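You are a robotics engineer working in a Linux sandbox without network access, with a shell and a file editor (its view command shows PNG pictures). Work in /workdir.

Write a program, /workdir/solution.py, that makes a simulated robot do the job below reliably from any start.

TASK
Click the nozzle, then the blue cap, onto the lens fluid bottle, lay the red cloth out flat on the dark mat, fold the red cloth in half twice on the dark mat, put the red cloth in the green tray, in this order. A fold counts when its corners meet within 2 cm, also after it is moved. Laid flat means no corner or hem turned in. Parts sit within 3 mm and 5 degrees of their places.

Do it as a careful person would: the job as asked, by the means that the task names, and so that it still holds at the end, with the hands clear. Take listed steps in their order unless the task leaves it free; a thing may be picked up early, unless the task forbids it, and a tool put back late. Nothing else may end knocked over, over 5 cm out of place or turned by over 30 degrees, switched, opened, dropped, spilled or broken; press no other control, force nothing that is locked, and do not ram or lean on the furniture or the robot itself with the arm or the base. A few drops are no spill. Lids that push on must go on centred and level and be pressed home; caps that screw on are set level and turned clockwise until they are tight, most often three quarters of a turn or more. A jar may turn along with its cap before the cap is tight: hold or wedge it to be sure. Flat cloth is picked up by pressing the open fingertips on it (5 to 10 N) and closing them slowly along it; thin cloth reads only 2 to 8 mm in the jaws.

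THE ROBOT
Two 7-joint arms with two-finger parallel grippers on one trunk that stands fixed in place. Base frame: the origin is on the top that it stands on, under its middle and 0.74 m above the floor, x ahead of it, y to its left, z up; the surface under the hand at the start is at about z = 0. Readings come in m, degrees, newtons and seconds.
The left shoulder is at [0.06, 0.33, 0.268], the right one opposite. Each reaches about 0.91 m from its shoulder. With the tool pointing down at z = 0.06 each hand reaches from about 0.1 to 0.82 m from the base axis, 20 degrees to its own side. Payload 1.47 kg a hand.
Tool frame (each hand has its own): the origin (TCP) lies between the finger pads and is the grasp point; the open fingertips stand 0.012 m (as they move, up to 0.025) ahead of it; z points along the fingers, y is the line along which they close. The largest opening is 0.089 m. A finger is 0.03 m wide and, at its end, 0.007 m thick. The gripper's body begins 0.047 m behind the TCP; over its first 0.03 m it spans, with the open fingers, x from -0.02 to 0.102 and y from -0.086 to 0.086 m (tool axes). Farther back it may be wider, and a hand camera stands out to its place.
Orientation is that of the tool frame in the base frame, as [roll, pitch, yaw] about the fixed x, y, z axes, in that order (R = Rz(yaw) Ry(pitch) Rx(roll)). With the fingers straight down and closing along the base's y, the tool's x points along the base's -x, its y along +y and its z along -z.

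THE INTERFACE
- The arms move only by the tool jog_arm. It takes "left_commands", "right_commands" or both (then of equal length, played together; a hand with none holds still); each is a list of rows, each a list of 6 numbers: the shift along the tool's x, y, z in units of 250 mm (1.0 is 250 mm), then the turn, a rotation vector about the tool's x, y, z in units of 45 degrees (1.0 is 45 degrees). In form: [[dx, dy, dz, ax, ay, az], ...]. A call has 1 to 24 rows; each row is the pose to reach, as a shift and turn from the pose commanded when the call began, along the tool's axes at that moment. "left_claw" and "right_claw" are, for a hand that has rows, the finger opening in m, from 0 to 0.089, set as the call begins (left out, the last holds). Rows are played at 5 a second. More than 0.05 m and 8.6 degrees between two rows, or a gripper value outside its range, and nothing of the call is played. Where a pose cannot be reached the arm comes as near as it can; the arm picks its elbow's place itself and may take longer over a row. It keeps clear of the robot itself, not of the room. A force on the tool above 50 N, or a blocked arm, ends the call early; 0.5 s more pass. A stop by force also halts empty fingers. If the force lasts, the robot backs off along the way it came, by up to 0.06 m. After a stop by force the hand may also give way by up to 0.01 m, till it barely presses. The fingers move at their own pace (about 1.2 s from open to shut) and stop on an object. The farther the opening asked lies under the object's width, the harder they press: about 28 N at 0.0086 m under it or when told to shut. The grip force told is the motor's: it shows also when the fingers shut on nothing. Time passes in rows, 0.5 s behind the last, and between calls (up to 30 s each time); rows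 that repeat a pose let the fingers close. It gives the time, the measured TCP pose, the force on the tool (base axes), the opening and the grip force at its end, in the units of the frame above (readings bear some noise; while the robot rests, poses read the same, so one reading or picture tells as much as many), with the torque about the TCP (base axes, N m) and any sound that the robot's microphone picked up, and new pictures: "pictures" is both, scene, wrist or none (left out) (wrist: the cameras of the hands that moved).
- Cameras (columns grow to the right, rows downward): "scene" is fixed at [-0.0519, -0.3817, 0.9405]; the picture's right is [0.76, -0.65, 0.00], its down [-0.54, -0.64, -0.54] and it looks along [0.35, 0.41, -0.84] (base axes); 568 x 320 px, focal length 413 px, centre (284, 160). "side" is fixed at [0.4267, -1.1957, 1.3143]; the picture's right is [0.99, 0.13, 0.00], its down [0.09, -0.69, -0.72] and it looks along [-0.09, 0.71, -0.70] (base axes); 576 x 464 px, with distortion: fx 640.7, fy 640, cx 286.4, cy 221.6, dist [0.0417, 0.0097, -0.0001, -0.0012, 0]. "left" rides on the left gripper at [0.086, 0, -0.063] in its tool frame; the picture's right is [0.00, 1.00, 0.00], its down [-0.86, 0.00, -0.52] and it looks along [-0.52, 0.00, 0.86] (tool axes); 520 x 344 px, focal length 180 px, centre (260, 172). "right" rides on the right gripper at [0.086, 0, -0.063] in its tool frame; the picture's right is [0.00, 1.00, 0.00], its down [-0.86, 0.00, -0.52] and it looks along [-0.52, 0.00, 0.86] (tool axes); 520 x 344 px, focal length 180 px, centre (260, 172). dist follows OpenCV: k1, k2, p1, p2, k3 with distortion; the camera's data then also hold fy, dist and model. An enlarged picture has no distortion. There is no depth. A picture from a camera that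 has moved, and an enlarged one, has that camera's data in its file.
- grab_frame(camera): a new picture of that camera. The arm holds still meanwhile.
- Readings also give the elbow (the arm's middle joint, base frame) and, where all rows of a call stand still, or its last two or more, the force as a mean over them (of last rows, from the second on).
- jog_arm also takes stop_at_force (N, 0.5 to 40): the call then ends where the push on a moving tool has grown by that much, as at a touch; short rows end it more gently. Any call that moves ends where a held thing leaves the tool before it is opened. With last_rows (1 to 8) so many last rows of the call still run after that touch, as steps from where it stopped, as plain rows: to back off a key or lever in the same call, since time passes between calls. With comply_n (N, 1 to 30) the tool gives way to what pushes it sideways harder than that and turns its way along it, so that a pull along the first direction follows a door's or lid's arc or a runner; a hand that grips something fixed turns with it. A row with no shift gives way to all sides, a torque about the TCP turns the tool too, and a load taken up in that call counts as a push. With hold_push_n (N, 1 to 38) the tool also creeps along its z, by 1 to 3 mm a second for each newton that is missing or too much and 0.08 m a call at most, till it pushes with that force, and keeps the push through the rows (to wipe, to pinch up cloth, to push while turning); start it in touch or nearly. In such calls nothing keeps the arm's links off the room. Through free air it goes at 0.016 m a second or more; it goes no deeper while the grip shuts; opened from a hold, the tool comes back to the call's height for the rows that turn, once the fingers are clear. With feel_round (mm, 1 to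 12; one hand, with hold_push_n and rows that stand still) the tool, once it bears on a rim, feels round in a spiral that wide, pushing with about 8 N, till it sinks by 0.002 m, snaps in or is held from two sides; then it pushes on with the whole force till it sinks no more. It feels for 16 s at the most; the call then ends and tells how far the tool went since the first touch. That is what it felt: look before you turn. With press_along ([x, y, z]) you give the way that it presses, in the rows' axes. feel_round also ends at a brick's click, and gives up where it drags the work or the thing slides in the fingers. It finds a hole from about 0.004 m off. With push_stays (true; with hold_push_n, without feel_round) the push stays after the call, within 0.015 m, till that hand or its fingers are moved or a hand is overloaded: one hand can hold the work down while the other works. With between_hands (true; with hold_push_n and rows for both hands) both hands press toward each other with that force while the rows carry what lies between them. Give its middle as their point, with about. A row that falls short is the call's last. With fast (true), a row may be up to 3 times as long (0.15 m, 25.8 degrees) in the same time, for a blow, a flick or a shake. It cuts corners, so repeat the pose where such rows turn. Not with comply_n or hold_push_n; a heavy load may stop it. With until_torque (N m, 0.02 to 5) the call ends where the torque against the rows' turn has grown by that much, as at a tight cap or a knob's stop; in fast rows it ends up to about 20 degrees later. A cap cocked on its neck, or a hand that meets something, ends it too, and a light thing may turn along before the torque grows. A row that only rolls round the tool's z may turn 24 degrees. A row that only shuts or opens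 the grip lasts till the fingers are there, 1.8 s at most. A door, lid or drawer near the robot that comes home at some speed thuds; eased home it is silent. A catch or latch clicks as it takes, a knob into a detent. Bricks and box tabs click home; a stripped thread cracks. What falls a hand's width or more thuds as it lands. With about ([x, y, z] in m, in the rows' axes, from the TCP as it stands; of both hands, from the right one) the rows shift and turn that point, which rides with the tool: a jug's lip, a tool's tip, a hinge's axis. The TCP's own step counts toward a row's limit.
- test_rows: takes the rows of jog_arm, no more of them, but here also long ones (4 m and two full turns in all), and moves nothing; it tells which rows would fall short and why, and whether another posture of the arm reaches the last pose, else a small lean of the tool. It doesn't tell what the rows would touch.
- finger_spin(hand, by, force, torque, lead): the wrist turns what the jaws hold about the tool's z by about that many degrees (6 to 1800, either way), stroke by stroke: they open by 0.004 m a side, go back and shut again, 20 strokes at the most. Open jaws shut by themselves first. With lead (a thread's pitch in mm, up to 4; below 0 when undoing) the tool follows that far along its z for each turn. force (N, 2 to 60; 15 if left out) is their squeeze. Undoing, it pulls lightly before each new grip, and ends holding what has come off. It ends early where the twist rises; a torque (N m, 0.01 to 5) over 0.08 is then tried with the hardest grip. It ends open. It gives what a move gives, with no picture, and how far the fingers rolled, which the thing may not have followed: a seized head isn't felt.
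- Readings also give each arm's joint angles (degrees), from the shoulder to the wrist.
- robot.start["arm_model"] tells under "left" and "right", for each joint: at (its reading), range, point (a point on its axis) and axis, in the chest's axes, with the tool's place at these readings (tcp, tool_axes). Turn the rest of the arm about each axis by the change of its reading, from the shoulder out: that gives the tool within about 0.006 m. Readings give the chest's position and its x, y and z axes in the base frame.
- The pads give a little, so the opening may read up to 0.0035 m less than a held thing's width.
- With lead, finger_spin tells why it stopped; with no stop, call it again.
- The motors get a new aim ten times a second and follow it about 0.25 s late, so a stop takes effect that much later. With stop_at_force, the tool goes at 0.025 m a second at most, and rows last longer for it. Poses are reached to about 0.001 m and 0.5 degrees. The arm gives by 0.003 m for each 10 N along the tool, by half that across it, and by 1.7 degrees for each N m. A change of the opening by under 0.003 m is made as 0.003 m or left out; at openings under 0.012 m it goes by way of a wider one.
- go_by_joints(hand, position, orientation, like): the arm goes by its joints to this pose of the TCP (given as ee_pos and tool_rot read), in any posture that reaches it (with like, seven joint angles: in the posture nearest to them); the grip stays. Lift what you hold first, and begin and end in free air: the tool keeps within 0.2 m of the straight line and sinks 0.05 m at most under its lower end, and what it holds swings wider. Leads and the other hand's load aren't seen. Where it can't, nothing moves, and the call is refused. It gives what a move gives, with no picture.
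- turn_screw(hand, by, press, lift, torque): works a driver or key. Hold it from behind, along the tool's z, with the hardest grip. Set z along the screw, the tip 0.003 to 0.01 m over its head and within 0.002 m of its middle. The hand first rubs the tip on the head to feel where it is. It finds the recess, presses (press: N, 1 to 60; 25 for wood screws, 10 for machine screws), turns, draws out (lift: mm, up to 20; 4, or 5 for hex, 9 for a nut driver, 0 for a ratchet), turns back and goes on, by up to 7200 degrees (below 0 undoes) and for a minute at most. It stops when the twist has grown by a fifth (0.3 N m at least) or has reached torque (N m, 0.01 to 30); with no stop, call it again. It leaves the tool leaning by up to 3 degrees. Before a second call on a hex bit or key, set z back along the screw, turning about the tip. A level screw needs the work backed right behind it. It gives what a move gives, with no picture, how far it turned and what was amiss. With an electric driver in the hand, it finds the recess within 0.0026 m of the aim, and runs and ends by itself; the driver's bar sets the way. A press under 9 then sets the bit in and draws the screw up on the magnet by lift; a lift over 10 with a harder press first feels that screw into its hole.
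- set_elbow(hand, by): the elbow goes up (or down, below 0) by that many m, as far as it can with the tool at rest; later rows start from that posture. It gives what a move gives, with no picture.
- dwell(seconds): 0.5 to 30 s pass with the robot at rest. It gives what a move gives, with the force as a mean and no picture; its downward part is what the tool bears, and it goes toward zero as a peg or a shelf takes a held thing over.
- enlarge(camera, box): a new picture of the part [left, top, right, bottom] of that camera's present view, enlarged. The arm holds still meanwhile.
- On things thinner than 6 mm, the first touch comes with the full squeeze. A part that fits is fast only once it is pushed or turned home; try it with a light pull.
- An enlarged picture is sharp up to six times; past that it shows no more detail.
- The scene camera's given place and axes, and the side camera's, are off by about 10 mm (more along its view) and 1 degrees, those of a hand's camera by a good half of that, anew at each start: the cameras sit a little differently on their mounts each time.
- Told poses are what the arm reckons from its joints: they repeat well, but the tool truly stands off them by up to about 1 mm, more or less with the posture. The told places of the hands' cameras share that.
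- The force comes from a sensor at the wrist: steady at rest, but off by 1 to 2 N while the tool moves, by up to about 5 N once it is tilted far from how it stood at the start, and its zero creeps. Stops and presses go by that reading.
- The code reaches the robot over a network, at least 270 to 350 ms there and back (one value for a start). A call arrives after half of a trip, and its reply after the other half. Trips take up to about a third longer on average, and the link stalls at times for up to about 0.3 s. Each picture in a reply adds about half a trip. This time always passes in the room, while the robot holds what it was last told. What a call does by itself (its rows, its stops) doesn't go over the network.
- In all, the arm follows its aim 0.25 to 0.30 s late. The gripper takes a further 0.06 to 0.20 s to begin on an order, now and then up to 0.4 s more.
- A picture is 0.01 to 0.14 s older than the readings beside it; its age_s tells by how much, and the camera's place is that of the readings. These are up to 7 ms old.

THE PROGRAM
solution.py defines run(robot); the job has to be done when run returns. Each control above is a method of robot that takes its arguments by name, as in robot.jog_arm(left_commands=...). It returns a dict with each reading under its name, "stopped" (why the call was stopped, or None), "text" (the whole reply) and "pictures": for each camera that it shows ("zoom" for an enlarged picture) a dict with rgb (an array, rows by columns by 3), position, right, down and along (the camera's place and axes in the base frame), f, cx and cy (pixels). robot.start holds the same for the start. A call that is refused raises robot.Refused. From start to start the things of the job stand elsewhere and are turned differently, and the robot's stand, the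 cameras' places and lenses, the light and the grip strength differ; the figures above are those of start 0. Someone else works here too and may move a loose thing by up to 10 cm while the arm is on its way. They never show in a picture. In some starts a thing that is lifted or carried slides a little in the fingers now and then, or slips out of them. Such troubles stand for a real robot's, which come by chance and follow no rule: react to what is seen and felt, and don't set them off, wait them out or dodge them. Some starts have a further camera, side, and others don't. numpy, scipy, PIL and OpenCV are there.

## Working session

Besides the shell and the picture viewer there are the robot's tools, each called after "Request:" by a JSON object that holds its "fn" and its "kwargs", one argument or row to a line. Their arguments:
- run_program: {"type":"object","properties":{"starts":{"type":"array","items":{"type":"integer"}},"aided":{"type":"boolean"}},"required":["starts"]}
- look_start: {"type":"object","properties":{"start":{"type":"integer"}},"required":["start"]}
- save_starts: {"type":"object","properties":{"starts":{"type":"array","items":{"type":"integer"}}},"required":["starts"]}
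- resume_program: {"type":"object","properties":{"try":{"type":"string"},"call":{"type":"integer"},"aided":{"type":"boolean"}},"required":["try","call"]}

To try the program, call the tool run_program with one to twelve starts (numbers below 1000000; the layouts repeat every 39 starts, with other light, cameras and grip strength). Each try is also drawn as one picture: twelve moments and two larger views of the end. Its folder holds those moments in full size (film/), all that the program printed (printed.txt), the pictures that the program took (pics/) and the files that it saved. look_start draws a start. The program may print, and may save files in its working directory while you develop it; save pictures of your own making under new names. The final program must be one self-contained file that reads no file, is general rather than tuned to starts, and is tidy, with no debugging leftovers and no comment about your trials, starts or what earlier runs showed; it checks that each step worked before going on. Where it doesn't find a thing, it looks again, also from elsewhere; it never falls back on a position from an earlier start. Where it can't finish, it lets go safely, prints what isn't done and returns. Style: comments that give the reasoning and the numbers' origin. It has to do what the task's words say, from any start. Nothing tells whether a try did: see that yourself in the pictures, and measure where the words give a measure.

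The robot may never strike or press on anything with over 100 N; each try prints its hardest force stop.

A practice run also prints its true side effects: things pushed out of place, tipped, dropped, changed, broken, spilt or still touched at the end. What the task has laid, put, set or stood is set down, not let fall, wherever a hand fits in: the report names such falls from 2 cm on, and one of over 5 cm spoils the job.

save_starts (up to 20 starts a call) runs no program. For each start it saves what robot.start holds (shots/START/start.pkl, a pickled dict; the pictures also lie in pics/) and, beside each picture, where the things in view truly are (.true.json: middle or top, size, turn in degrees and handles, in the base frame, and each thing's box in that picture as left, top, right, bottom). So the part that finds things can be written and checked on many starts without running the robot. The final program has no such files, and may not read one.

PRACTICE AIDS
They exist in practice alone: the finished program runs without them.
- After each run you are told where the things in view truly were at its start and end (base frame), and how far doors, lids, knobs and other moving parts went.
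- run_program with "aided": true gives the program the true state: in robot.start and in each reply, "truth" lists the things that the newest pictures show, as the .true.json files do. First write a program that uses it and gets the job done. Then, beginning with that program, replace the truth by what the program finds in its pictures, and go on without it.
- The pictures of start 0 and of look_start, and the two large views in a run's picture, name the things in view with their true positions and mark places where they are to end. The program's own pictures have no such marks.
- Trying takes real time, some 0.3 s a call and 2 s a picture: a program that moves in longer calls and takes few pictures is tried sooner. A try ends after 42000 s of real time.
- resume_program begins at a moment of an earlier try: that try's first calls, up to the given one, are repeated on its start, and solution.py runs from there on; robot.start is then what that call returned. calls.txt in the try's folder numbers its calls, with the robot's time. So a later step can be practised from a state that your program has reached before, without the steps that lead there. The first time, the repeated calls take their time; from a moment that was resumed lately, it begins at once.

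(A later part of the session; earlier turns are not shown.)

Request:
{"fn": "run_program", "kwargs": {
  "starts": [1,4,7,9,10,11,14,15,16,20,22,26],
  "aided": true
}}

```text
start 1: the program ran to its end; ended at 538 s after 288 calls; force stops 0; side effects: none; picture: runs/039_start1/film.png
truly, at the start (base frame, m): lens fluid bottle middle [0.261, -0.082, 0.037], turned -107.0 degrees; white dropper nozzle middle [0.107, 0.08, 0.014], turned 165.0 degrees; blue dropper cap middle [0.266, -0.152, 0.01], turned 27.0 degrees; red cloth middle [0.202, -0.256, 0.014], its own corners [[0.13, -0.196, 0.002], [0.093, -0.235, 0.001], [0.185, -0.386, 0.001], [0.312, -0.322, 0.001]], 29% lying open; dark mat top [0.355, 0.23, 0.0], turned 90.0 degrees; cloth tray top [0.499, -0.165, 0.004], turned -78.0 degrees; green tray middle [0.499, -0.165, 0.011], turned -78.0 degrees; pegged wooden platter middle [0.255, -0.57, 0.019], turned -90.0 degrees
truly, at the end (base frame, m): lens fluid bottle middle [0.261, -0.082, 0.037], turned -107.0 degrees; white dropper nozzle middle [0.107, 0.08, 0.014], turned 165.0 degrees; blue dropper cap middle [0.266, -0.152, 0.01], turned 27.0 degrees; red cloth middle [0.359, 0.134, 0.004], its own corners [[0.372, -0.006, 0.001], [0.224, 0.192, 0.001], [0.227, 0.185, 0.004], [0.369, 0.027, 0.001]], 45% lying open; dark mat top [0.355, 0.23, 0.0], turned 90.0 degrees; cloth tray top [0.499, -0.165, 0.004], turned -78.0 degrees; green tray middle [0.499, -0.165, 0.011], turned -78.0 degrees; pegged wooden platter middle [0.255, -0.57, 0.019], turned -90.0 degrees
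rough b2

start 4: the program ran to its end; ended at 469 s after 258 calls; force stops 0; side effects: none; picture: runs/039_start4/film.png
truly, at the start (base frame, m): lens fluid bottle middle [0.334, -0.086, 0.037], turned -135.0 degrees; white dropper nozzle middle [0.213, -0.155, 0.014], turned 49.0 degrees; blue dropper cap middle [0.15, -0.017, 0.01], turned 162.0 degrees; red cloth middle [0.255, -0.299, 0.017], its own corners [[0.171, -0.231, 0.006], [0.192, -0.301, 0.001], [0.268, -0.43, 0.001], [0.379, -0.32, 0.003]], 28% lying open; dark mat top [0.405, 0.18, 0.0], turned 90.0 degrees; cloth tray top [0.546, -0.214, 0.004], turned -85.0 degrees; green tray middle [0.546, -0.214, 0.011], turned -85.0 degrees; pegged wooden platter middle [0.305, -0.62, 0.019], turned -90.0 degrees; nylon glide ring middle [0.12, -0.545, 0.006], turned 90.0 degrees
truly, at the end (base frame, m): lens fluid bottle middle [0.334, -0.086, 0.037], turned -135.0 degrees; white dropper nozzle middle [0.213, -0.155, 0.014], turned 49.0 degrees; blue dropper cap middle [0.15, -0.017, 0.01], turned 162.0 degrees; red cloth middle [0.404, 0.121, 0.005], its own corners [[0.271, 0.171, 0.001], [0.401, -0.019, 0.002], [0.42, 0.029, 0.007], [0.277, 0.199, 0.005]], 44% lying open; dark mat top [0.405, 0.18, 0.0], turned 90.0 degrees; cloth tray top [0.546, -0.214, 0.004], turned -85.0 degrees; green tray middle [0.546, -0.214, 0.011], turned -85.0 degrees
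rough b2

start 7: the program ran to its end; ended at 488 s after 279 calls; force stops 0; side effects: none; picture: runs/039_start7/film.png
truly, at the start (base frame, m): lens fluid bottle middle [0.282, -0.086, 0.037], turned -90.0 degrees; white dropper nozzle middle [0.219, -0.109, 0.014], turned 65.0 degrees; blue dropper cap middle [0.157, -0.174, 0.01], turned -83.0 degrees; red cloth middle [0.253, -0.299, 0.016], its own corners [[0.167, -0.235, 0.01], [0.219, -0.281, 0.001], [0.233, -0.427, 0.001], [0.378, -0.292, 0.001]], 31% lying open; dark mat top [0.355, 0.18, 0.0], turned 90.0 degrees; cloth tray top [0.527, -0.219, 0.004], turned -115.0 degrees; pegged wooden platter middle [0.255, -0.62, 0.019], turned -90.0 degrees; green tray middle [0.527, -0.219, 0.011], turned -115.0 degrees
truly, at the end (base frame, m): lens fluid bottle middle [0.282, -0.086, 0.037], turned -90.0 degrees; white dropper nozzle middle [0.219, -0.109, 0.014], turned 65.0 degrees; blue dropper cap middle [0.157, -0.174, 0.01], turned -83.0 degrees; red cloth middle [0.392, 0.131, 0.004], its own corners [[0.398, -0.013, 0.001], [0.272, 0.218, 0.001], [0.252, 0.172, 0.001], [0.393, -0.004, 0.002]], 48% lying open; dark mat top [0.355, 0.18, 0.0], turned 90.0 degrees; cloth tray top [0.527, -0.219, 0.004], turned -115.0 degrees; green tray middle [0.527, -0.219, 0.011], turned -115.0 degrees
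b1

start 9: the program ran to its end; ended at 93 s after 52 calls; force stops 5, the hardest at 141 N; side effects: none; picture: runs/039_start9/film.png
truly, at the start (base frame, m): lens fluid bottle middle [0.299, -0.079, 0.037], turned 71.0 degrees; white dropper nozzle middle [0.197, -0.188, 0.014], turned -138.0 degrees; blue dropper cap middle [0.156, -0.074, 0.01], turned 0.0 degrees; red cloth middle [0.264, -0.3, 0.014], its own corners [[0.196, -0.225, 0.005], [0.151, -0.284, 0.02], [0.261, -0.441, 0.001], [0.383, -0.36, 0.001]], 32% lying open; dark mat top [0.405, 0.18, 0.0], turned 90.0 degrees; cloth tray top [0.584, -0.097, 0.004], turned -70.0 degrees; green tray middle [0.584, -0.097, 0.011], turned -70.0 degrees; pegged wooden platter middle [0.305, -0.62, 0.019], turned -90.0 degrees; window handle middle [0.779, -0.544, 0.537], turned to 0.0 degrees (shut 0.0, open 90.0)
truly, at the end (base frame, m): lens fluid bottle middle [0.299, -0.079, 0.037], turned 71.0 degrees; white dropper nozzle middle [0.197, -0.188, 0.014], turned -138.0 degrees; blue dropper cap middle [0.156, -0.074, 0.01], turned 0.0 degrees; red cloth middle [0.264, -0.3, 0.014], its own corners [[0.196, -0.225, 0.005], [0.151, -0.284, 0.02], [0.261, -0.441, 0.001], [0.383, -0.36, 0.001]], 32% lying open; dark mat top [0.405, 0.18, 0.0], turned 90.0 degrees; cloth tray top [0.584, -0.097, 0.004], turned -70.0 degrees; green tray middle [0.584, -0.097, 0.011], turned -70.0 degrees
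truly, parts that move: window handle turns from 0 (shut) to 90 (open) degrees: 0 at the start, 0 to 0 on the way, 0 at the end
EXC

start 10: the program ran to its end; ended at 304 s after 136 calls; force stops 0; side effects: none; picture: runs/039_start10/film.png
truly, at the start (base frame, m): lens fluid bottle middle [0.244, -0.098, 0.037], turned -67.0 degrees; white dropper nozzle middle [0.056, -0.167, 0.014], turned -65.0 degrees; blue dropper cap middle [0.172, -0.03, 0.01], turned 47.0 degrees; red cloth middle [0.238, -0.243, 0.017], its own corners [[0.153, -0.178, 0.005], [0.189, -0.248, 0.001], [0.229, -0.37, 0.001], [0.372, -0.255, 0.001]], 31% lying open; dark mat top [0.355, 0.23, 0.0], turned 90.0 degrees; cloth tray top [0.526, -0.136, 0.004], turned -94.0 degrees; pegged wooden platter middle [0.255, -0.57, 0.019], turned -90.0 degrees; iron carousel foot middle [0.265, -0.825, 0.042], turned -90.0 degrees; red spindle knob middle [0.07, -0.665, 0.01], turned 90.0 degrees; grey lens cup middle [0.07, -0.755, 0.011], turned 90.0 degrees; brass collar middle [0.07, -0.585, 0.004], turned 90.0 degrees; green tray middle [0.526, -0.136, 0.011], turned -94.0 degrees; nylon glide ring middle [0.07, -0.495, 0.006], turned 90.0 degrees; yellow-taped lens middle [0.265, -0.99, 0.024], turned -70.0 degrees; blue-taped lens middle [0.165, -0.99, 0.029], turned -80.0 degrees
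truly, at the end (base frame, m): lens fluid bottle middle [0.244, -0.098, 0.037], turned -67.0 degrees; white dropper nozzle middle [0.056, -0.167, 0.014], turned -65.0 degrees; blue dropper cap middle [0.172, -0.03, 0.01], turned 47.0 degrees; red cloth middle [0.425, 0.158, 0.005], its own corners [[0.558, 0.029, 0.001], [0.55, 0.313, 0.001], [0.26, 0.268, 0.014], [0.365, 0.069, 0.006]], 80% lying open; dark mat top [0.355, 0.23, 0.0], turned 90.0 degrees; cloth tray top [0.526, -0.136, 0.004], turned -94.0 degrees; green tray middle [0.526, -0.136, 0.011], turned -94.0 degrees; pegged wooden platter middle [0.255, -0.57, 0.019], turned -90.0 degrees
rough

start 11: the program ran to its end; ended at 573 s after 313 calls; force stops 0; side effects: none; picture: runs/039_start11/film.png
truly, at the start (base frame, m): lens fluid bottle middle [0.405, -0.056, 0.037], turned -34.0 degrees; white dropper nozzle middle [0.264, -0.058, 0.014], turned -104.0 degrees; blue dropper cap middle [0.316, -0.09, 0.01], turned 132.0 degrees; red cloth middle [0.303, -0.249, 0.016], its own corners [[0.217, -0.185, 0.01], [0.269, -0.231, 0.001], [0.283, -0.377, 0.001], [0.428, -0.242, 0.001]], 31% lying open; dark mat top [0.405, 0.23, 0.0], turned 90.0 degrees; cloth tray top [0.576, -0.104, 0.004], turned -89.0 degrees; green tray middle [0.576, -0.104, 0.011], turned -89.0 degrees; pegged wooden platter middle [0.305, -0.57, 0.019], turned -90.0 degrees
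truly, at the end (base frame, m): lens fluid bottle middle [0.405, -0.056, 0.037], turned -34.0 degrees; white dropper nozzle middle [0.264, -0.058, 0.014], turned -104.0 degrees; blue dropper cap middle [0.316, -0.09, 0.01], turned 132.0 degrees; red cloth middle [0.381, 0.154, 0.004], its own corners [[0.42, 0.004, 0.002], [0.254, 0.233, 0.001], [0.232, 0.196, 0.001], [0.391, 0.02, 0.002]], 51% lying open; dark mat top [0.405, 0.23, 0.0], turned 90.0 degrees; cloth tray top [0.576, -0.104, 0.004], turned -89.0 degrees; green tray middle [0.576, -0.104, 0.011], turned -89.0 degrees; pegged wooden platter middle [0.305, -0.57, 0.019], turned -90.0 degrees; nylon glide ring middle [0.12, -0.495, 0.006], turned 90.0 degrees
rough b0

start 14: the program ran to its end; ended at 435 s after 242 calls; force stops 0; side effects: none; picture: runs/039_start14/film.png
truly, at the start (base frame, m): lens fluid bottle middle [0.359, -0.193, 0.037], turned 107.0 degrees; white dropper nozzle middle [0.349, -0.125, 0.014], turned 120.0 degrees; blue dropper cap middle [0.094, -0.091, 0.01], turned 68.0 degrees; red cloth middle [0.303, -0.299, 0.016], its own corners [[0.217, -0.235, 0.01], [0.269, -0.281, 0.001], [0.283, -0.427, 0.001], [0.428, -0.292, 0.001]], 31% lying open; dark mat top [0.405, 0.18, 0.0], turned 90.0 degrees; cloth tray top [0.564, -0.127, 0.004], turned -91.0 degrees; green tray middle [0.564, -0.127, 0.011], turned -91.0 degrees
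truly, at the end (base frame, m): lens fluid bottle middle [0.359, -0.193, 0.037], turned 107.0 degrees; white dropper nozzle middle [0.349, -0.125, 0.014], turned 120.0 degrees; blue dropper cap middle [0.094, -0.091, 0.01], turned 68.0 degrees; red cloth middle [0.358, 0.141, 0.003], its own corners [[0.397, -0.006, 0.001], [0.222, 0.208, 0.005], [0.211, 0.171, 0.001], [0.395, -0.012, 0.002]], 50% lying open; dark mat top [0.405, 0.18, 0.0], turned 90.0 degrees; cloth tray top [0.564, -0.127, 0.004], turned -91.0 degrees; green tray middle [0.564, -0.127, 0.011], turned -91.0 degrees
a0

start 15: the program ran to its end; ended at 499 s after 280 calls; force stops 0; side effects: none; picture: runs/039_start15/film.png
truly, at the start (base frame, m): lens fluid bottle middle [0.134, -0.22, 0.037], turned 87.0 degrees; white dropper nozzle middle [0.225, -0.201, 0.014], turned -90.0 degrees; blue dropper cap middle [0.09, -0.108, 0.01], turned 108.0 degrees; red cloth middle [0.253, -0.349, 0.016], its own corners [[0.167, -0.285, 0.01], [0.219, -0.331, 0.001], [0.233, -0.477, 0.001], [0.378, -0.342, 0.001]], 31% lying open; dark mat top [0.355, 0.13, 0.0], turned 90.0 degrees; cloth tray top [0.478, -0.17, 0.004], turned -106.0 degrees; green tray middle [0.478, -0.17, 0.011], turned -106.0 degrees; pegged wooden platter middle [0.255, -0.67, 0.019], turned -90.0 degrees
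truly, at the end (base frame, m): lens fluid bottle middle [0.134, -0.22, 0.037], turned 87.0 degrees; white dropper nozzle middle [0.225, -0.201, 0.014], turned -90.0 degrees; blue dropper cap middle [0.09, -0.108, 0.01], turned 108.0 degrees; red cloth middle [0.407, 0.147, 0.003], its own corners [[0.257, 0.202, 0.001], [0.424, -0.013, 0.001], [0.451, -0.003, 0.002], [0.277, 0.23, 0.001]], 54% lying open; dark mat top [0.355, 0.13, 0.0], turned 90.0 degrees; cloth tray top [0.478, -0.17, 0.004], turned -106.0 degrees; green tray middle [0.478, -0.17, 0.011], turned -106.0 degrees
a0

start 16: the program ran to its end; ended at 605 s after 320 calls; force stops 0; side effects: none; picture: runs/039_start16/film.png
truly, at the start (base frame, m): lens fluid bottle middle [0.319, -0.033, 0.037], turned 82.0 degrees; white dropper nozzle middle [0.147, 0.013, 0.014], turned 63.0 degrees; blue dropper cap middle [0.145, -0.074, 0.01], turned -27.0 degrees; red cloth middle [0.266, -0.246, 0.015], its own corners [[0.185, -0.185, 0.005], [0.142, -0.219, 0.001], [0.256, -0.378, 0.001], [0.39, -0.297, 0.002]], 33% lying open; dark mat top [0.405, 0.23, 0.0], turned 90.0 degrees; cloth tray top [0.571, -0.143, 0.004], turned -63.0 degrees; green tray middle [0.571, -0.143, 0.011], turned -63.0 degrees; pegged wooden platter middle [0.305, -0.57, 0.019], turned -90.0 degrees
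truly, at the end (base frame, m): lens fluid bottle middle [0.319, -0.033, 0.037], turned 82.0 degrees; white dropper nozzle middle [0.147, 0.013, 0.014], turned 63.0 degrees; blue dropper cap middle [0.145, -0.074, 0.01], turned -27.0 degrees; red cloth middle [0.426, 0.123, 0.004], its own corners [[0.435, -0.02, 0.004], [0.462, 0.012, 0.001], [0.289, 0.185, 0.001], [0.292, 0.191, 0.007]], 47% lying open; dark mat top [0.405, 0.23, 0.0], turned 90.0 degrees; cloth tray top [0.571, -0.143, 0.004], turned -63.0 degrees; green tray middle [0.571, -0.143, 0.011], turned -63.0 degrees; pegged wooden platter middle [0.305, -0.57, 0.019], turned -90.0 degrees; nylon glide ring middle [0.12, -0.495, 0.006], turned 90.0 degrees
rough b0

start 20: the program ran to its end; ended at 468 s after 289 calls; force stops 0; side effects: none; picture: runs/039_start20/film.png
truly, at the start (base frame, m): lens fluid bottle middle [0.197, -0.103, 0.037], turned -117.0 degrees; white dropper nozzle middle [0.064, 0.121, 0.014], turned 164.0 degrees; blue dropper cap middle [0.327, -0.097, 0.01], turned -135.0 degrees; red cloth middle [0.253, -0.249, 0.016], its own corners [[0.167, -0.185, 0.01], [0.219, -0.231, 0.001], [0.233, -0.377, 0.001], [0.378, -0.242, 0.001]], 31% lying open; dark mat top [0.355, 0.23, 0.0], turned 90.0 degrees; cloth tray top [0.495, -0.1, 0.004], turned -78.0 degrees; green tray middle [0.495, -0.1, 0.011], turned -78.0 degrees
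truly, at the end (base frame, m): lens fluid bottle middle [0.197, -0.103, 0.037], turned -117.0 degrees; white dropper nozzle middle [0.064, 0.121, 0.014], turned 164.0 degrees; blue dropper cap middle [0.327, -0.097, 0.01], turned -135.0 degrees; red cloth middle [0.368, 0.158, 0.003], its own corners [[0.429, 0.008, 0.001], [0.231, 0.218, 0.001], [0.218, 0.222, 0.001], [0.384, 0.008, 0.001]], 52% lying open; dark mat top [0.355, 0.23, 0.0], turned 90.0 degrees; cloth tray top [0.495, -0.1, 0.004], turned -78.0 degrees; green tray middle [0.495, -0.1, 0.011], turned -78.0 degrees; pegged wooden platter middle [0.255, -0.57, 0.019], turned -90.0 degrees
a0

start 22: the program ran to its end; ended at 528 s after 295 calls; force stops 0; side effects: none; picture: runs/039_start22/film.png
truly, at the start (base frame, m): lens fluid bottle middle [0.323, -0.135, 0.037], turned 177.0 degrees; white dropper nozzle middle [0.348, -0.072, 0.014], turned -137.0 degrees; blue dropper cap middle [0.226, -0.105, 0.01], turned 157.0 degrees; red cloth middle [0.261, -0.256, 0.019], its own corners [[0.176, -0.188, 0.001], [0.228, -0.244, 0.001], [0.259, -0.371, 0.001], [0.386, -0.28, 0.001]], 28% lying open; dark mat top [0.405, 0.23, 0.0], turned 90.0 degrees; cloth tray top [0.514, -0.052, 0.004], turned -93.0 degrees; green tray middle [0.514, -0.052, 0.011], turned -93.0 degrees
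truly, at the end (base frame, m): lens fluid bottle middle [0.323, -0.135, 0.037], turned 177.0 degrees; white dropper nozzle middle [0.348, -0.072, 0.014], turned -137.0 degrees; blue dropper cap middle [0.226, -0.105, 0.01], turned 157.0 degrees; red cloth middle [0.361, 0.228, 0.005], its own corners [[0.358, 0.086, 0.006], [0.234, 0.304, 0.001], [0.228, 0.28, 0.002], [0.369, 0.087, 0.005]], 46% lying open; dark mat top [0.405, 0.23, 0.0], turned 90.0 degrees; cloth tray top [0.514, -0.052, 0.004], turned -93.0 degrees; green tray middle [0.514, -0.052, 0.011], turned -93.0 degrees; pegged wooden platter middle [0.305, -0.57, 0.019], turned -90.0 degrees; nylon glide ring middle [0.12, -0.495, 0.006], turned 90.0 degrees
rough a2

start 26: the program ran to its end; ended at 479 s after 257 calls; force stops 0; side effects: none; picture: runs/039_start26/film.png
truly, at the start (base frame, m): lens fluid bottle middle [0.131, -0.023, 0.037], turned 113.0 degrees; white dropper nozzle middle [0.32, -0.08, 0.014], turned 135.0 degrees; blue dropper cap middle [0.187, -0.176, 0.01], turned 23.0 degrees; red cloth middle [0.303, -0.299, 0.016], its own corners [[0.217, -0.235, 0.01], [0.269, -0.281, 0.001], [0.283, -0.427, 0.001], [0.428, -0.292, 0.001]], 31% lying open; dark mat top [0.405, 0.18, 0.0], turned 90.0 degrees; cloth tray top [0.537, -0.179, 0.004], turned -77.0 degrees; pegged wooden platter middle [0.305, -0.62, 0.019], turned -90.0 degrees; green tray middle [0.537, -0.179, 0.011], turned -77.0 degrees
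truly, at the end (base frame, m): lens fluid bottle middle [0.131, -0.023, 0.037], turned 113.0 degrees; white dropper nozzle middle [0.32, -0.08, 0.014], turned 135.0 degrees; blue dropper cap middle [0.187, -0.176, 0.01], turned 23.0 degrees; red cloth middle [0.366, 0.15, 0.005], its own corners [[0.383, 0.005, 0.001], [0.253, 0.228, 0.001], [0.22, 0.18, 0.001], [0.386, -0.001, 0.001]], 48% lying open; dark mat top [0.405, 0.18, 0.0], turned 90.0 degrees; cloth tray top [0.537, -0.179, 0.004], turned -77.0 degrees; green tray middle [0.537, -0.179, 0.011], turned -77.0 degrees
rough b2
```

```bash
cd /workdir; for s in 1 4 7 11 14 15 16 20 22 26; do echo "== $s $(grep -E '^PICK k1' runs/039_start$s/log.txt)"; awk '/^FOLD1/{f=1} f' runs/039_start$s/log.txt | grep -E '^(OFF (before|hung|released)|STRETCH)' | cut -c1-150; done; cat runs/039_start*/log.txt | grep '^TEST' | sort -k2,2 -k4,4n | cut -c6-; grep -E 'stopped|EXC|PAIR|LOOK' runs/039_start9/log.txt | sed -E 's/real[0-9]+ //' | cut -c1-330
```

```text
== 1 PICK k1 b
OFF before 1 e [140, -143, 142, -129] u [154, 152, -142, -121]
STRETCH 0.266 -> 0.271
OFF hung 1 e [-5, -10, 16, 8] u [149, 149, -143, -125] z [31, 34, 34, 49] top 0.18 spread 25
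OFF released 1 e [-120, -122, -118, -107] u [152, 151, -145, -123] z [1, 9, 1, 2] top 0.013 spread 24
== 4 PICK k1 b
OFF before 1 e [147, -139, 127, -129] u [132, 121, -123, -164]
STRETCH 0.232 -> 0.236
OFF hung 1 e [1, -19, -3, -3] u [127, 122, -127, -155] z [33, 36, 39, 32] top 0.177 spread 29
OFF released 1 e [-119, -123, -79, -118] u [127, 125, -131, -157] z [4, 5, 18, 1] top 0.022 spread 50
== 7 PICK k1 b
OFF before 1 e [139, -148, 144, -146] u [149, 141, -146, -144]
STRETCH 0.264 -> 0.268
OFF hung 1 e [1, 2, 7, -4] u [151, 146, -135, -137] z [53, 35, 31, 34] top 0.183 spread 19
OFF released 1 e [-83, -117, -128, -120] u [160, 151, -131, -138] z [1, 1, 1, 2] top 0.017 spread 35
== 11 PICK k1 b
OFF before 1 e [133, -108, 138, -141] u [143, 146, -147, -142]
STRETCH 0.264 -> 0.275
OFF hung 1 e [2, 1, 7, -4] u [138, 148, -149, -142] z [49, 34, 49, 38] top 0.18 spread 18
OFF released 1 e [-93, -115, -104, -123] u [144, 152, -149, -141] z [1, 1, 1, 3] top 0.02 spread 24
== 14 PICK k1 a
OFF before 1 e [137, -149, 147, -147] u [148, 146, -140, -141]
STRETCH 0.259 -> 0.267
OFF hung 1 e [-6, -5, 14, -2] u [142, 140, -146, -153] z [49, 31, 47, 49] top 0.192 spread 18
OFF released 1 e [-103, -121, -102, -110] u [144, 142, -149, -153] z [1, 1, 1, 2] top 0.016 spread 18
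== 15 PICK k1 a
OFF before 1 e [143, -140, 142, -144] u [143, 151, -144, -140]
STRETCH 0.266 -> 0.274
OFF hung 1 e [9, -6, 3, -3] u [137, 153, -150, -140] z [48, 50, 47, 32] top 0.192 spread 22
OFF released 1 e [-103, -108, -104, -127] u [137, 154, -150, -140] z [1, 1, 4, 1] top 0.014 spread 26
== 16 PICK k1 b
OFF before 1 e [144, -136, 117, -124] u [145, 146, -118, -146]
STRETCH 0.258 -> 0.264
OFF hung 1 e [6, -46, 20, -2] u [149, 110, -128, -128] z [34, 67, 61, 41] top 0.18 spread 73
OFF released 1 e [-116, -102, -87, -115] u [149, 142, -117, -133] z [1, 3, 1, 1] top 0.024 spread 32
== 20 PICK k1 a
OFF before 1 e [142, -144, 148, -146] u [145, 149, -145, -146]
STRETCH 0.262 -> 0.269
OFF hung 1 e [4, -3, 17, 6] u [138, 154, -149, -142] z [51, 50, 49, 33] top 0.192 spread 21
OFF released 1 e [-99, -107, -102, -126] u [140, 154, -152, -142] z [1, 1, 1, 1] top 0.015 spread 25
== 22 PICK k1 a
OFF before 1 e [141, -143, 146, -139] u [141, 148, -148, -137]
STRETCH 0.256 -> 0.260
OFF hung 1 e [9, -3, 19, -4] u [143, 150, -150, -141] z [30, 29, 36, 34] top 0.177 spread 25
OFF released 1 e [-120, -134, -121, -117] u [149, 148, -148, -145] z [1, 5, 5, 5] top 0.011 spread 15
== 26 PICK k1 b
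OFF before 1 e [147, -142, 148, -145] u [142, 148, -150, -148]
STRETCH 0.262 -> 0.261
OFF hung 1 e [20, -8, 9, -6] u [147, 143, -139, -150] z [55, 17, 31, 35] top 0.177 spread 48
OFF released 1 e [-92, -136, -117, -119] u [154, 145, -139, -152] z [1, 1, 1, 1] top 0.016 spread 45
A k 7 phase -5 inset 24 len 295 290 w 0.0016 g 28.3 t 7.7 bottom 9 8 top 15 12
A k 7 phase 1 inset 21 len 273 246 w 0.0 g 22.5 t 8.5 bottom -8 -2 top -11 -4
A k 10 phase 7 inset 18 len 250 211 w 0.0109 g 20.0 t 2.4 bottom 4 -8 top 7 -8
A k 13 phase -12 inset 13 len 275 262 w 0.0019 g 10.2 t 2.4 bottom 3 -2 top 11 -2
A k 13 phase 1 inset 26 len 281 273 w 0.0015 g 28.2 t 7.9 bottom 5 -1 top 15 -3
A k 13 phase 12 inset 9 len 274 257 w 0.0 g 18.0 t 8.7 bottom -4 -4 top -1 -4
A k 13 phase 8 inset 33 len 254 246 w 0.0 g 22.9 t 9.3 bottom -2 1 top 7 -0
A k 16 phase 5 inset 2 len 244 255 w 0.0 g 20.6 t 8.5 bottom 2 -6 top 0 -5
B k 5 phase -21 inset 27 len 279 262 w 0.0019 g 28.3 t 2.5 bottom -2 -3 top -5 15
B k 10 phase -10 inset -5 len 297 274 w 0.0017 g 27.7 t 2.9 bottom 15 9 top 22 12
B k 10 phase -13 inset 15 len 287 294 w 0.002 g 15.6 t 2.8 bottom 1 5 top 18 17
B k 10 phase 12 inset 6 len 268 275 w 0.0015 g 24.0 t 7.4 bottom 6 2 top -1 9
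B k 10 phase 3 inset 13 len 292 295 w 0.0019 g 25.1 t 3.0 bottom 4 9 top 20 16
B k 10 phase 9 inset 8 len 286 269 w 0.0029 g 27.7 t 2.9 bottom 9 27 top 10 26
B k 13 phase 0 inset 29 len 288 273 w 0.0016 g 28.0 t 2.9 bottom 4 9 top 21 6
B k 13 phase 19 inset 25 len 256 265 w 0.0021 g 27.6 t 2.7 bottom 8 10 top 19 13
M k 5 phase 22 inset 36 len 218 218 w 0.0108 g 18.9 t 2.5 bottom -7 22 top -9 9
M k 7 phase 9 inset 2 len 274 260 w 0.0112 g 28.4 t 2.4 bottom 3 14 top 3 17
M k 10 phase -11 inset 16 len 292 296 w 0.0019 g 28.3 t 2.6 bottom 17 12 top 24 19
M k 10 phase -7 inset -7 len 260 231 w 0.0019 g 27.5 t 7.4 bottom 16 4 top 19 1
M k 10 phase 10 inset 21 len 258 244 w 0.0029 g 27.9 t 2.8 bottom 14 12 top 22 15
M k 10 phase 10 inset 24 len 293 297 w 0.0019 g 28.1 t 7.7 bottom 16 9 top 23 15
M k 10 phase 2 inset 29 len 285 266 w 0.0019 g 28.1 t 7.6 bottom 9 -3 top 32 29
M k 13 phase 3 inset 11 len 240 246 w 0.0112 g 19.9 t 2.4 bottom 25 -6 top 25 -7
M k 16 phase 10 inset 27 len 276 250 w 0.0021 g 28.0 t 7.9 bottom 11 0 top 15 -1
S k 4 phase -1 inset 7 len 290 268 w 0.0117 g 28.6 t 2.4 bottom 16 18 top 14 26
S k 4 phase -10 inset 25 len 295 287 w 0.0102 g 20.7 t 2.4 bottom 19 17 top 19 22
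S k 4 phase -2 inset 0 len 290 283 w 0.0103 g 27.9 t 2.4 bottom 17 26 top 19 24
S k 7 phase 8 inset 18 len 247 246 w 0.0113 g 28.2 t 2.4 bottom -3 19 top -7 21
S k 10 phase -13 inset 19 len 280 264 w 0.0029 g 27.9 t 2.6 bottom 31 13 top 30 28
S k 10 phase 13 inset 21 len 261 283 w 0.0116 g 24.2 t 2.3 bottom 22 16 top 32 18
S k 10 phase 3 inset 28 len 271 256 w 0.0027 g 27.7 t 3.2 bottom 13 10 top 19 23
S k 10 phase 4 inset 17 len 243 248 w 0.0112 g 19.4 t 2.5 bottom 18 -3 top 15 -4
S k 16 phase 2 inset 3 len 288 252 w 0.0113 g 27.9 t 2.5 bottom 19 12 top 27 12
T k 4 phase 11 inset 28 len 263 270 w 0.0093 g 25.6 t 3.4 bottom 19 34 top 19 33
T k 5 phase -11 inset -15 len 254 228 w 0.0019 g 27.5 t 3.5 bottom 14 -4 top 14 10
T k 7 phase -1 inset 11 len 275 252 w 0.0023 g 28.0 t 3.8 bottom 3 40 top 10 37
T k 16 phase -11 inset 5 len 263 263 w 0.0031 g 6.3 t 7.0 bottom 26 -1 top 35 9
T k 16 phase -5 inset 25 len 279 276 w 0.0 g 23.0 t 3.0 bottom -9 3 top -5 2
T k 16 phase -6 inset 20 len 288 270 w 0.0112 g 25.7 t 4.0 bottom 32 9 top 35 3
T k 16 phase 10 inset 26 len 288 265 w 0.0 g 22.8 t 3.4 bottom 0 10 top -0 9
T k 16 phase 4 inset 12 len 281 283 w 0.0033 g 4.9 t 7.2 bottom 17 18 top 38 21
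U k 4 phase -14 inset 20 len 288 281 w 0.0024 g 27.8 t 3.1 bottom 17 27 top 15 23
U k 5 phase -25 inset 28 len 289 238 w 0.0083 g 20.5 t 3.7 bottom 16 14 top 18 18
U k 5 phase 5 inset 0 len 270 256 w 0.0112 g 24.9 t 3.5 bottom 20 32 top 21 25
U k 7 phase -12 inset 27 len 274 257 w 0.0027 g 28.1 t 4.0 bottom 1 36 top 9 35
U k 7 phase -14 inset -9 len 279 242 w 0.0113 g 28.1 t 3.5 bottom 1 17 top 0 22
U k 7 phase 11 inset 23 len 251 264 w 0.0099 g 27.6 t 3.3 bottom 14 2 top 14 12
U k 10 phase 22 inset 30 len 249 249 w 0.0021 g 27.8 t 3.3 bottom 20 18 top 19 19
U k 10 phase 8 inset 13 len 294 288 w 0.0031 g 8.7 t 7.4 bottom 27 28 top 43 39
U k 13 phase 9 inset 24 len 293 275 w 0.0024 g 28.0 t 3.1 bottom 19 28 top 27 22
U k 16 phase 10 inset 37 len 288 281 w 0.0031 g 7.6 t 7.2 bottom 28 25 top 37 23
a k 4 phase -15 inset 28 len 292 273 w 0.0015 g 27.8 t 2.8 bottom 2 6 top -2 22
a k 7 phase -15 inset 21 len 268 253 w 0.0 g 20.8 t 2.8 bottom -2 -5 top -3 -4
a k 10 phase -2 inset 5 len 297 293 w 0.0 g 22.9 t 3.0 bottom 3 8 top 6 8
a k 10 phase -7 inset 21 len 293 294 w 0.0006 g 27.8 t 2.8 bottom 0 -1 top 6 6
a k 10 phase 10 inset 28 len 256 246 w 0.0019 g 27.3 t 3.0 bottom -1 -1 top 1 -0
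a k 13 phase -1 inset -4 len 261 228 w 0.0 g 22.9 t 3.1 bottom 3 1 top 0 1
a k 13 phase 9 inset 24 len 254 221 w 0.0016 g 27.7 t 2.7 bottom 5 0 top 16 -1
a k 16 phase 12 inset 16 len 257 271 w 0.0 g 22.4 t 2.9 bottom 4 1 top 9 0
  #16 jog_arm t37.2 {} | r n14 [0.8349, -0.25, 0.3327] F[-5.4, -0.9, -1.1] w0.0887 g0.0 J[8, 35, -2, 69, -1, 36, 7] stops so far: 1, the hardest at 86 N / stopped in row 14 (right hand): the force on the tool passed its limit at 86 N (the readings are from after the stop); the commanded pose is now the measured one
  #27 jog_arm t55.1 {} | l n16 [0.6903, 0.2013, 0.3288] F[0.2, 0.8, 1.1] w0.0887 g0.1 J[-8, 16, 21, 89, 2, 54, -23] stops so far: 2, the hardest at 86 N / stopped in row 14 (left hand): the force on the tool passed its limit at 77 N (the readings are from after the stop); the commanded pose is now the measured one
  #33 jog_arm t68.3 {} | l n16 [0.6802, 0.1795, 0.3261] F[0.2, 0.6, 0.3] w0.0887 g0.1 J[-11, 16, 28, 90, -9, 53, 7] stops so far: 3, the hardest at 115 N / stopped in row 14 (left hand): the force on the tool passed its limit at 115 N (the readings are from after the stop); the commanded pose is now the measured one
  #39 jog_arm t79.7 {} | l n16 [0.6892, 0.2029, 0.3261] F[-3.3, 1.1, -0.3] w0.0887 g0.0 J[-8, 16, 21, 89, 2, 54, -23] stops so far: 4, the hardest at 115 N / stopped in row 14 (left hand): the force on the tool passed its limit at 77 N (the readings are from after the stop); the commanded pose is now the measured one
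  #45 jog_arm t92.7 {} | l n16 [0.6801, 0.1766, 0.3247] F[-0.3, 0.0, 0.5] w0.0887 g0.1 J[-11, 16, 28, 90, -8, 53, 7] stops so far: 5, the hardest at 141 N / stopped in row 14 (left hand): the force on the tool passed its limit at 141 N (the readings are from after the stop); the commanded pose is now the measured one
EXC Failed('the red cloth is nowhere in sight')
```

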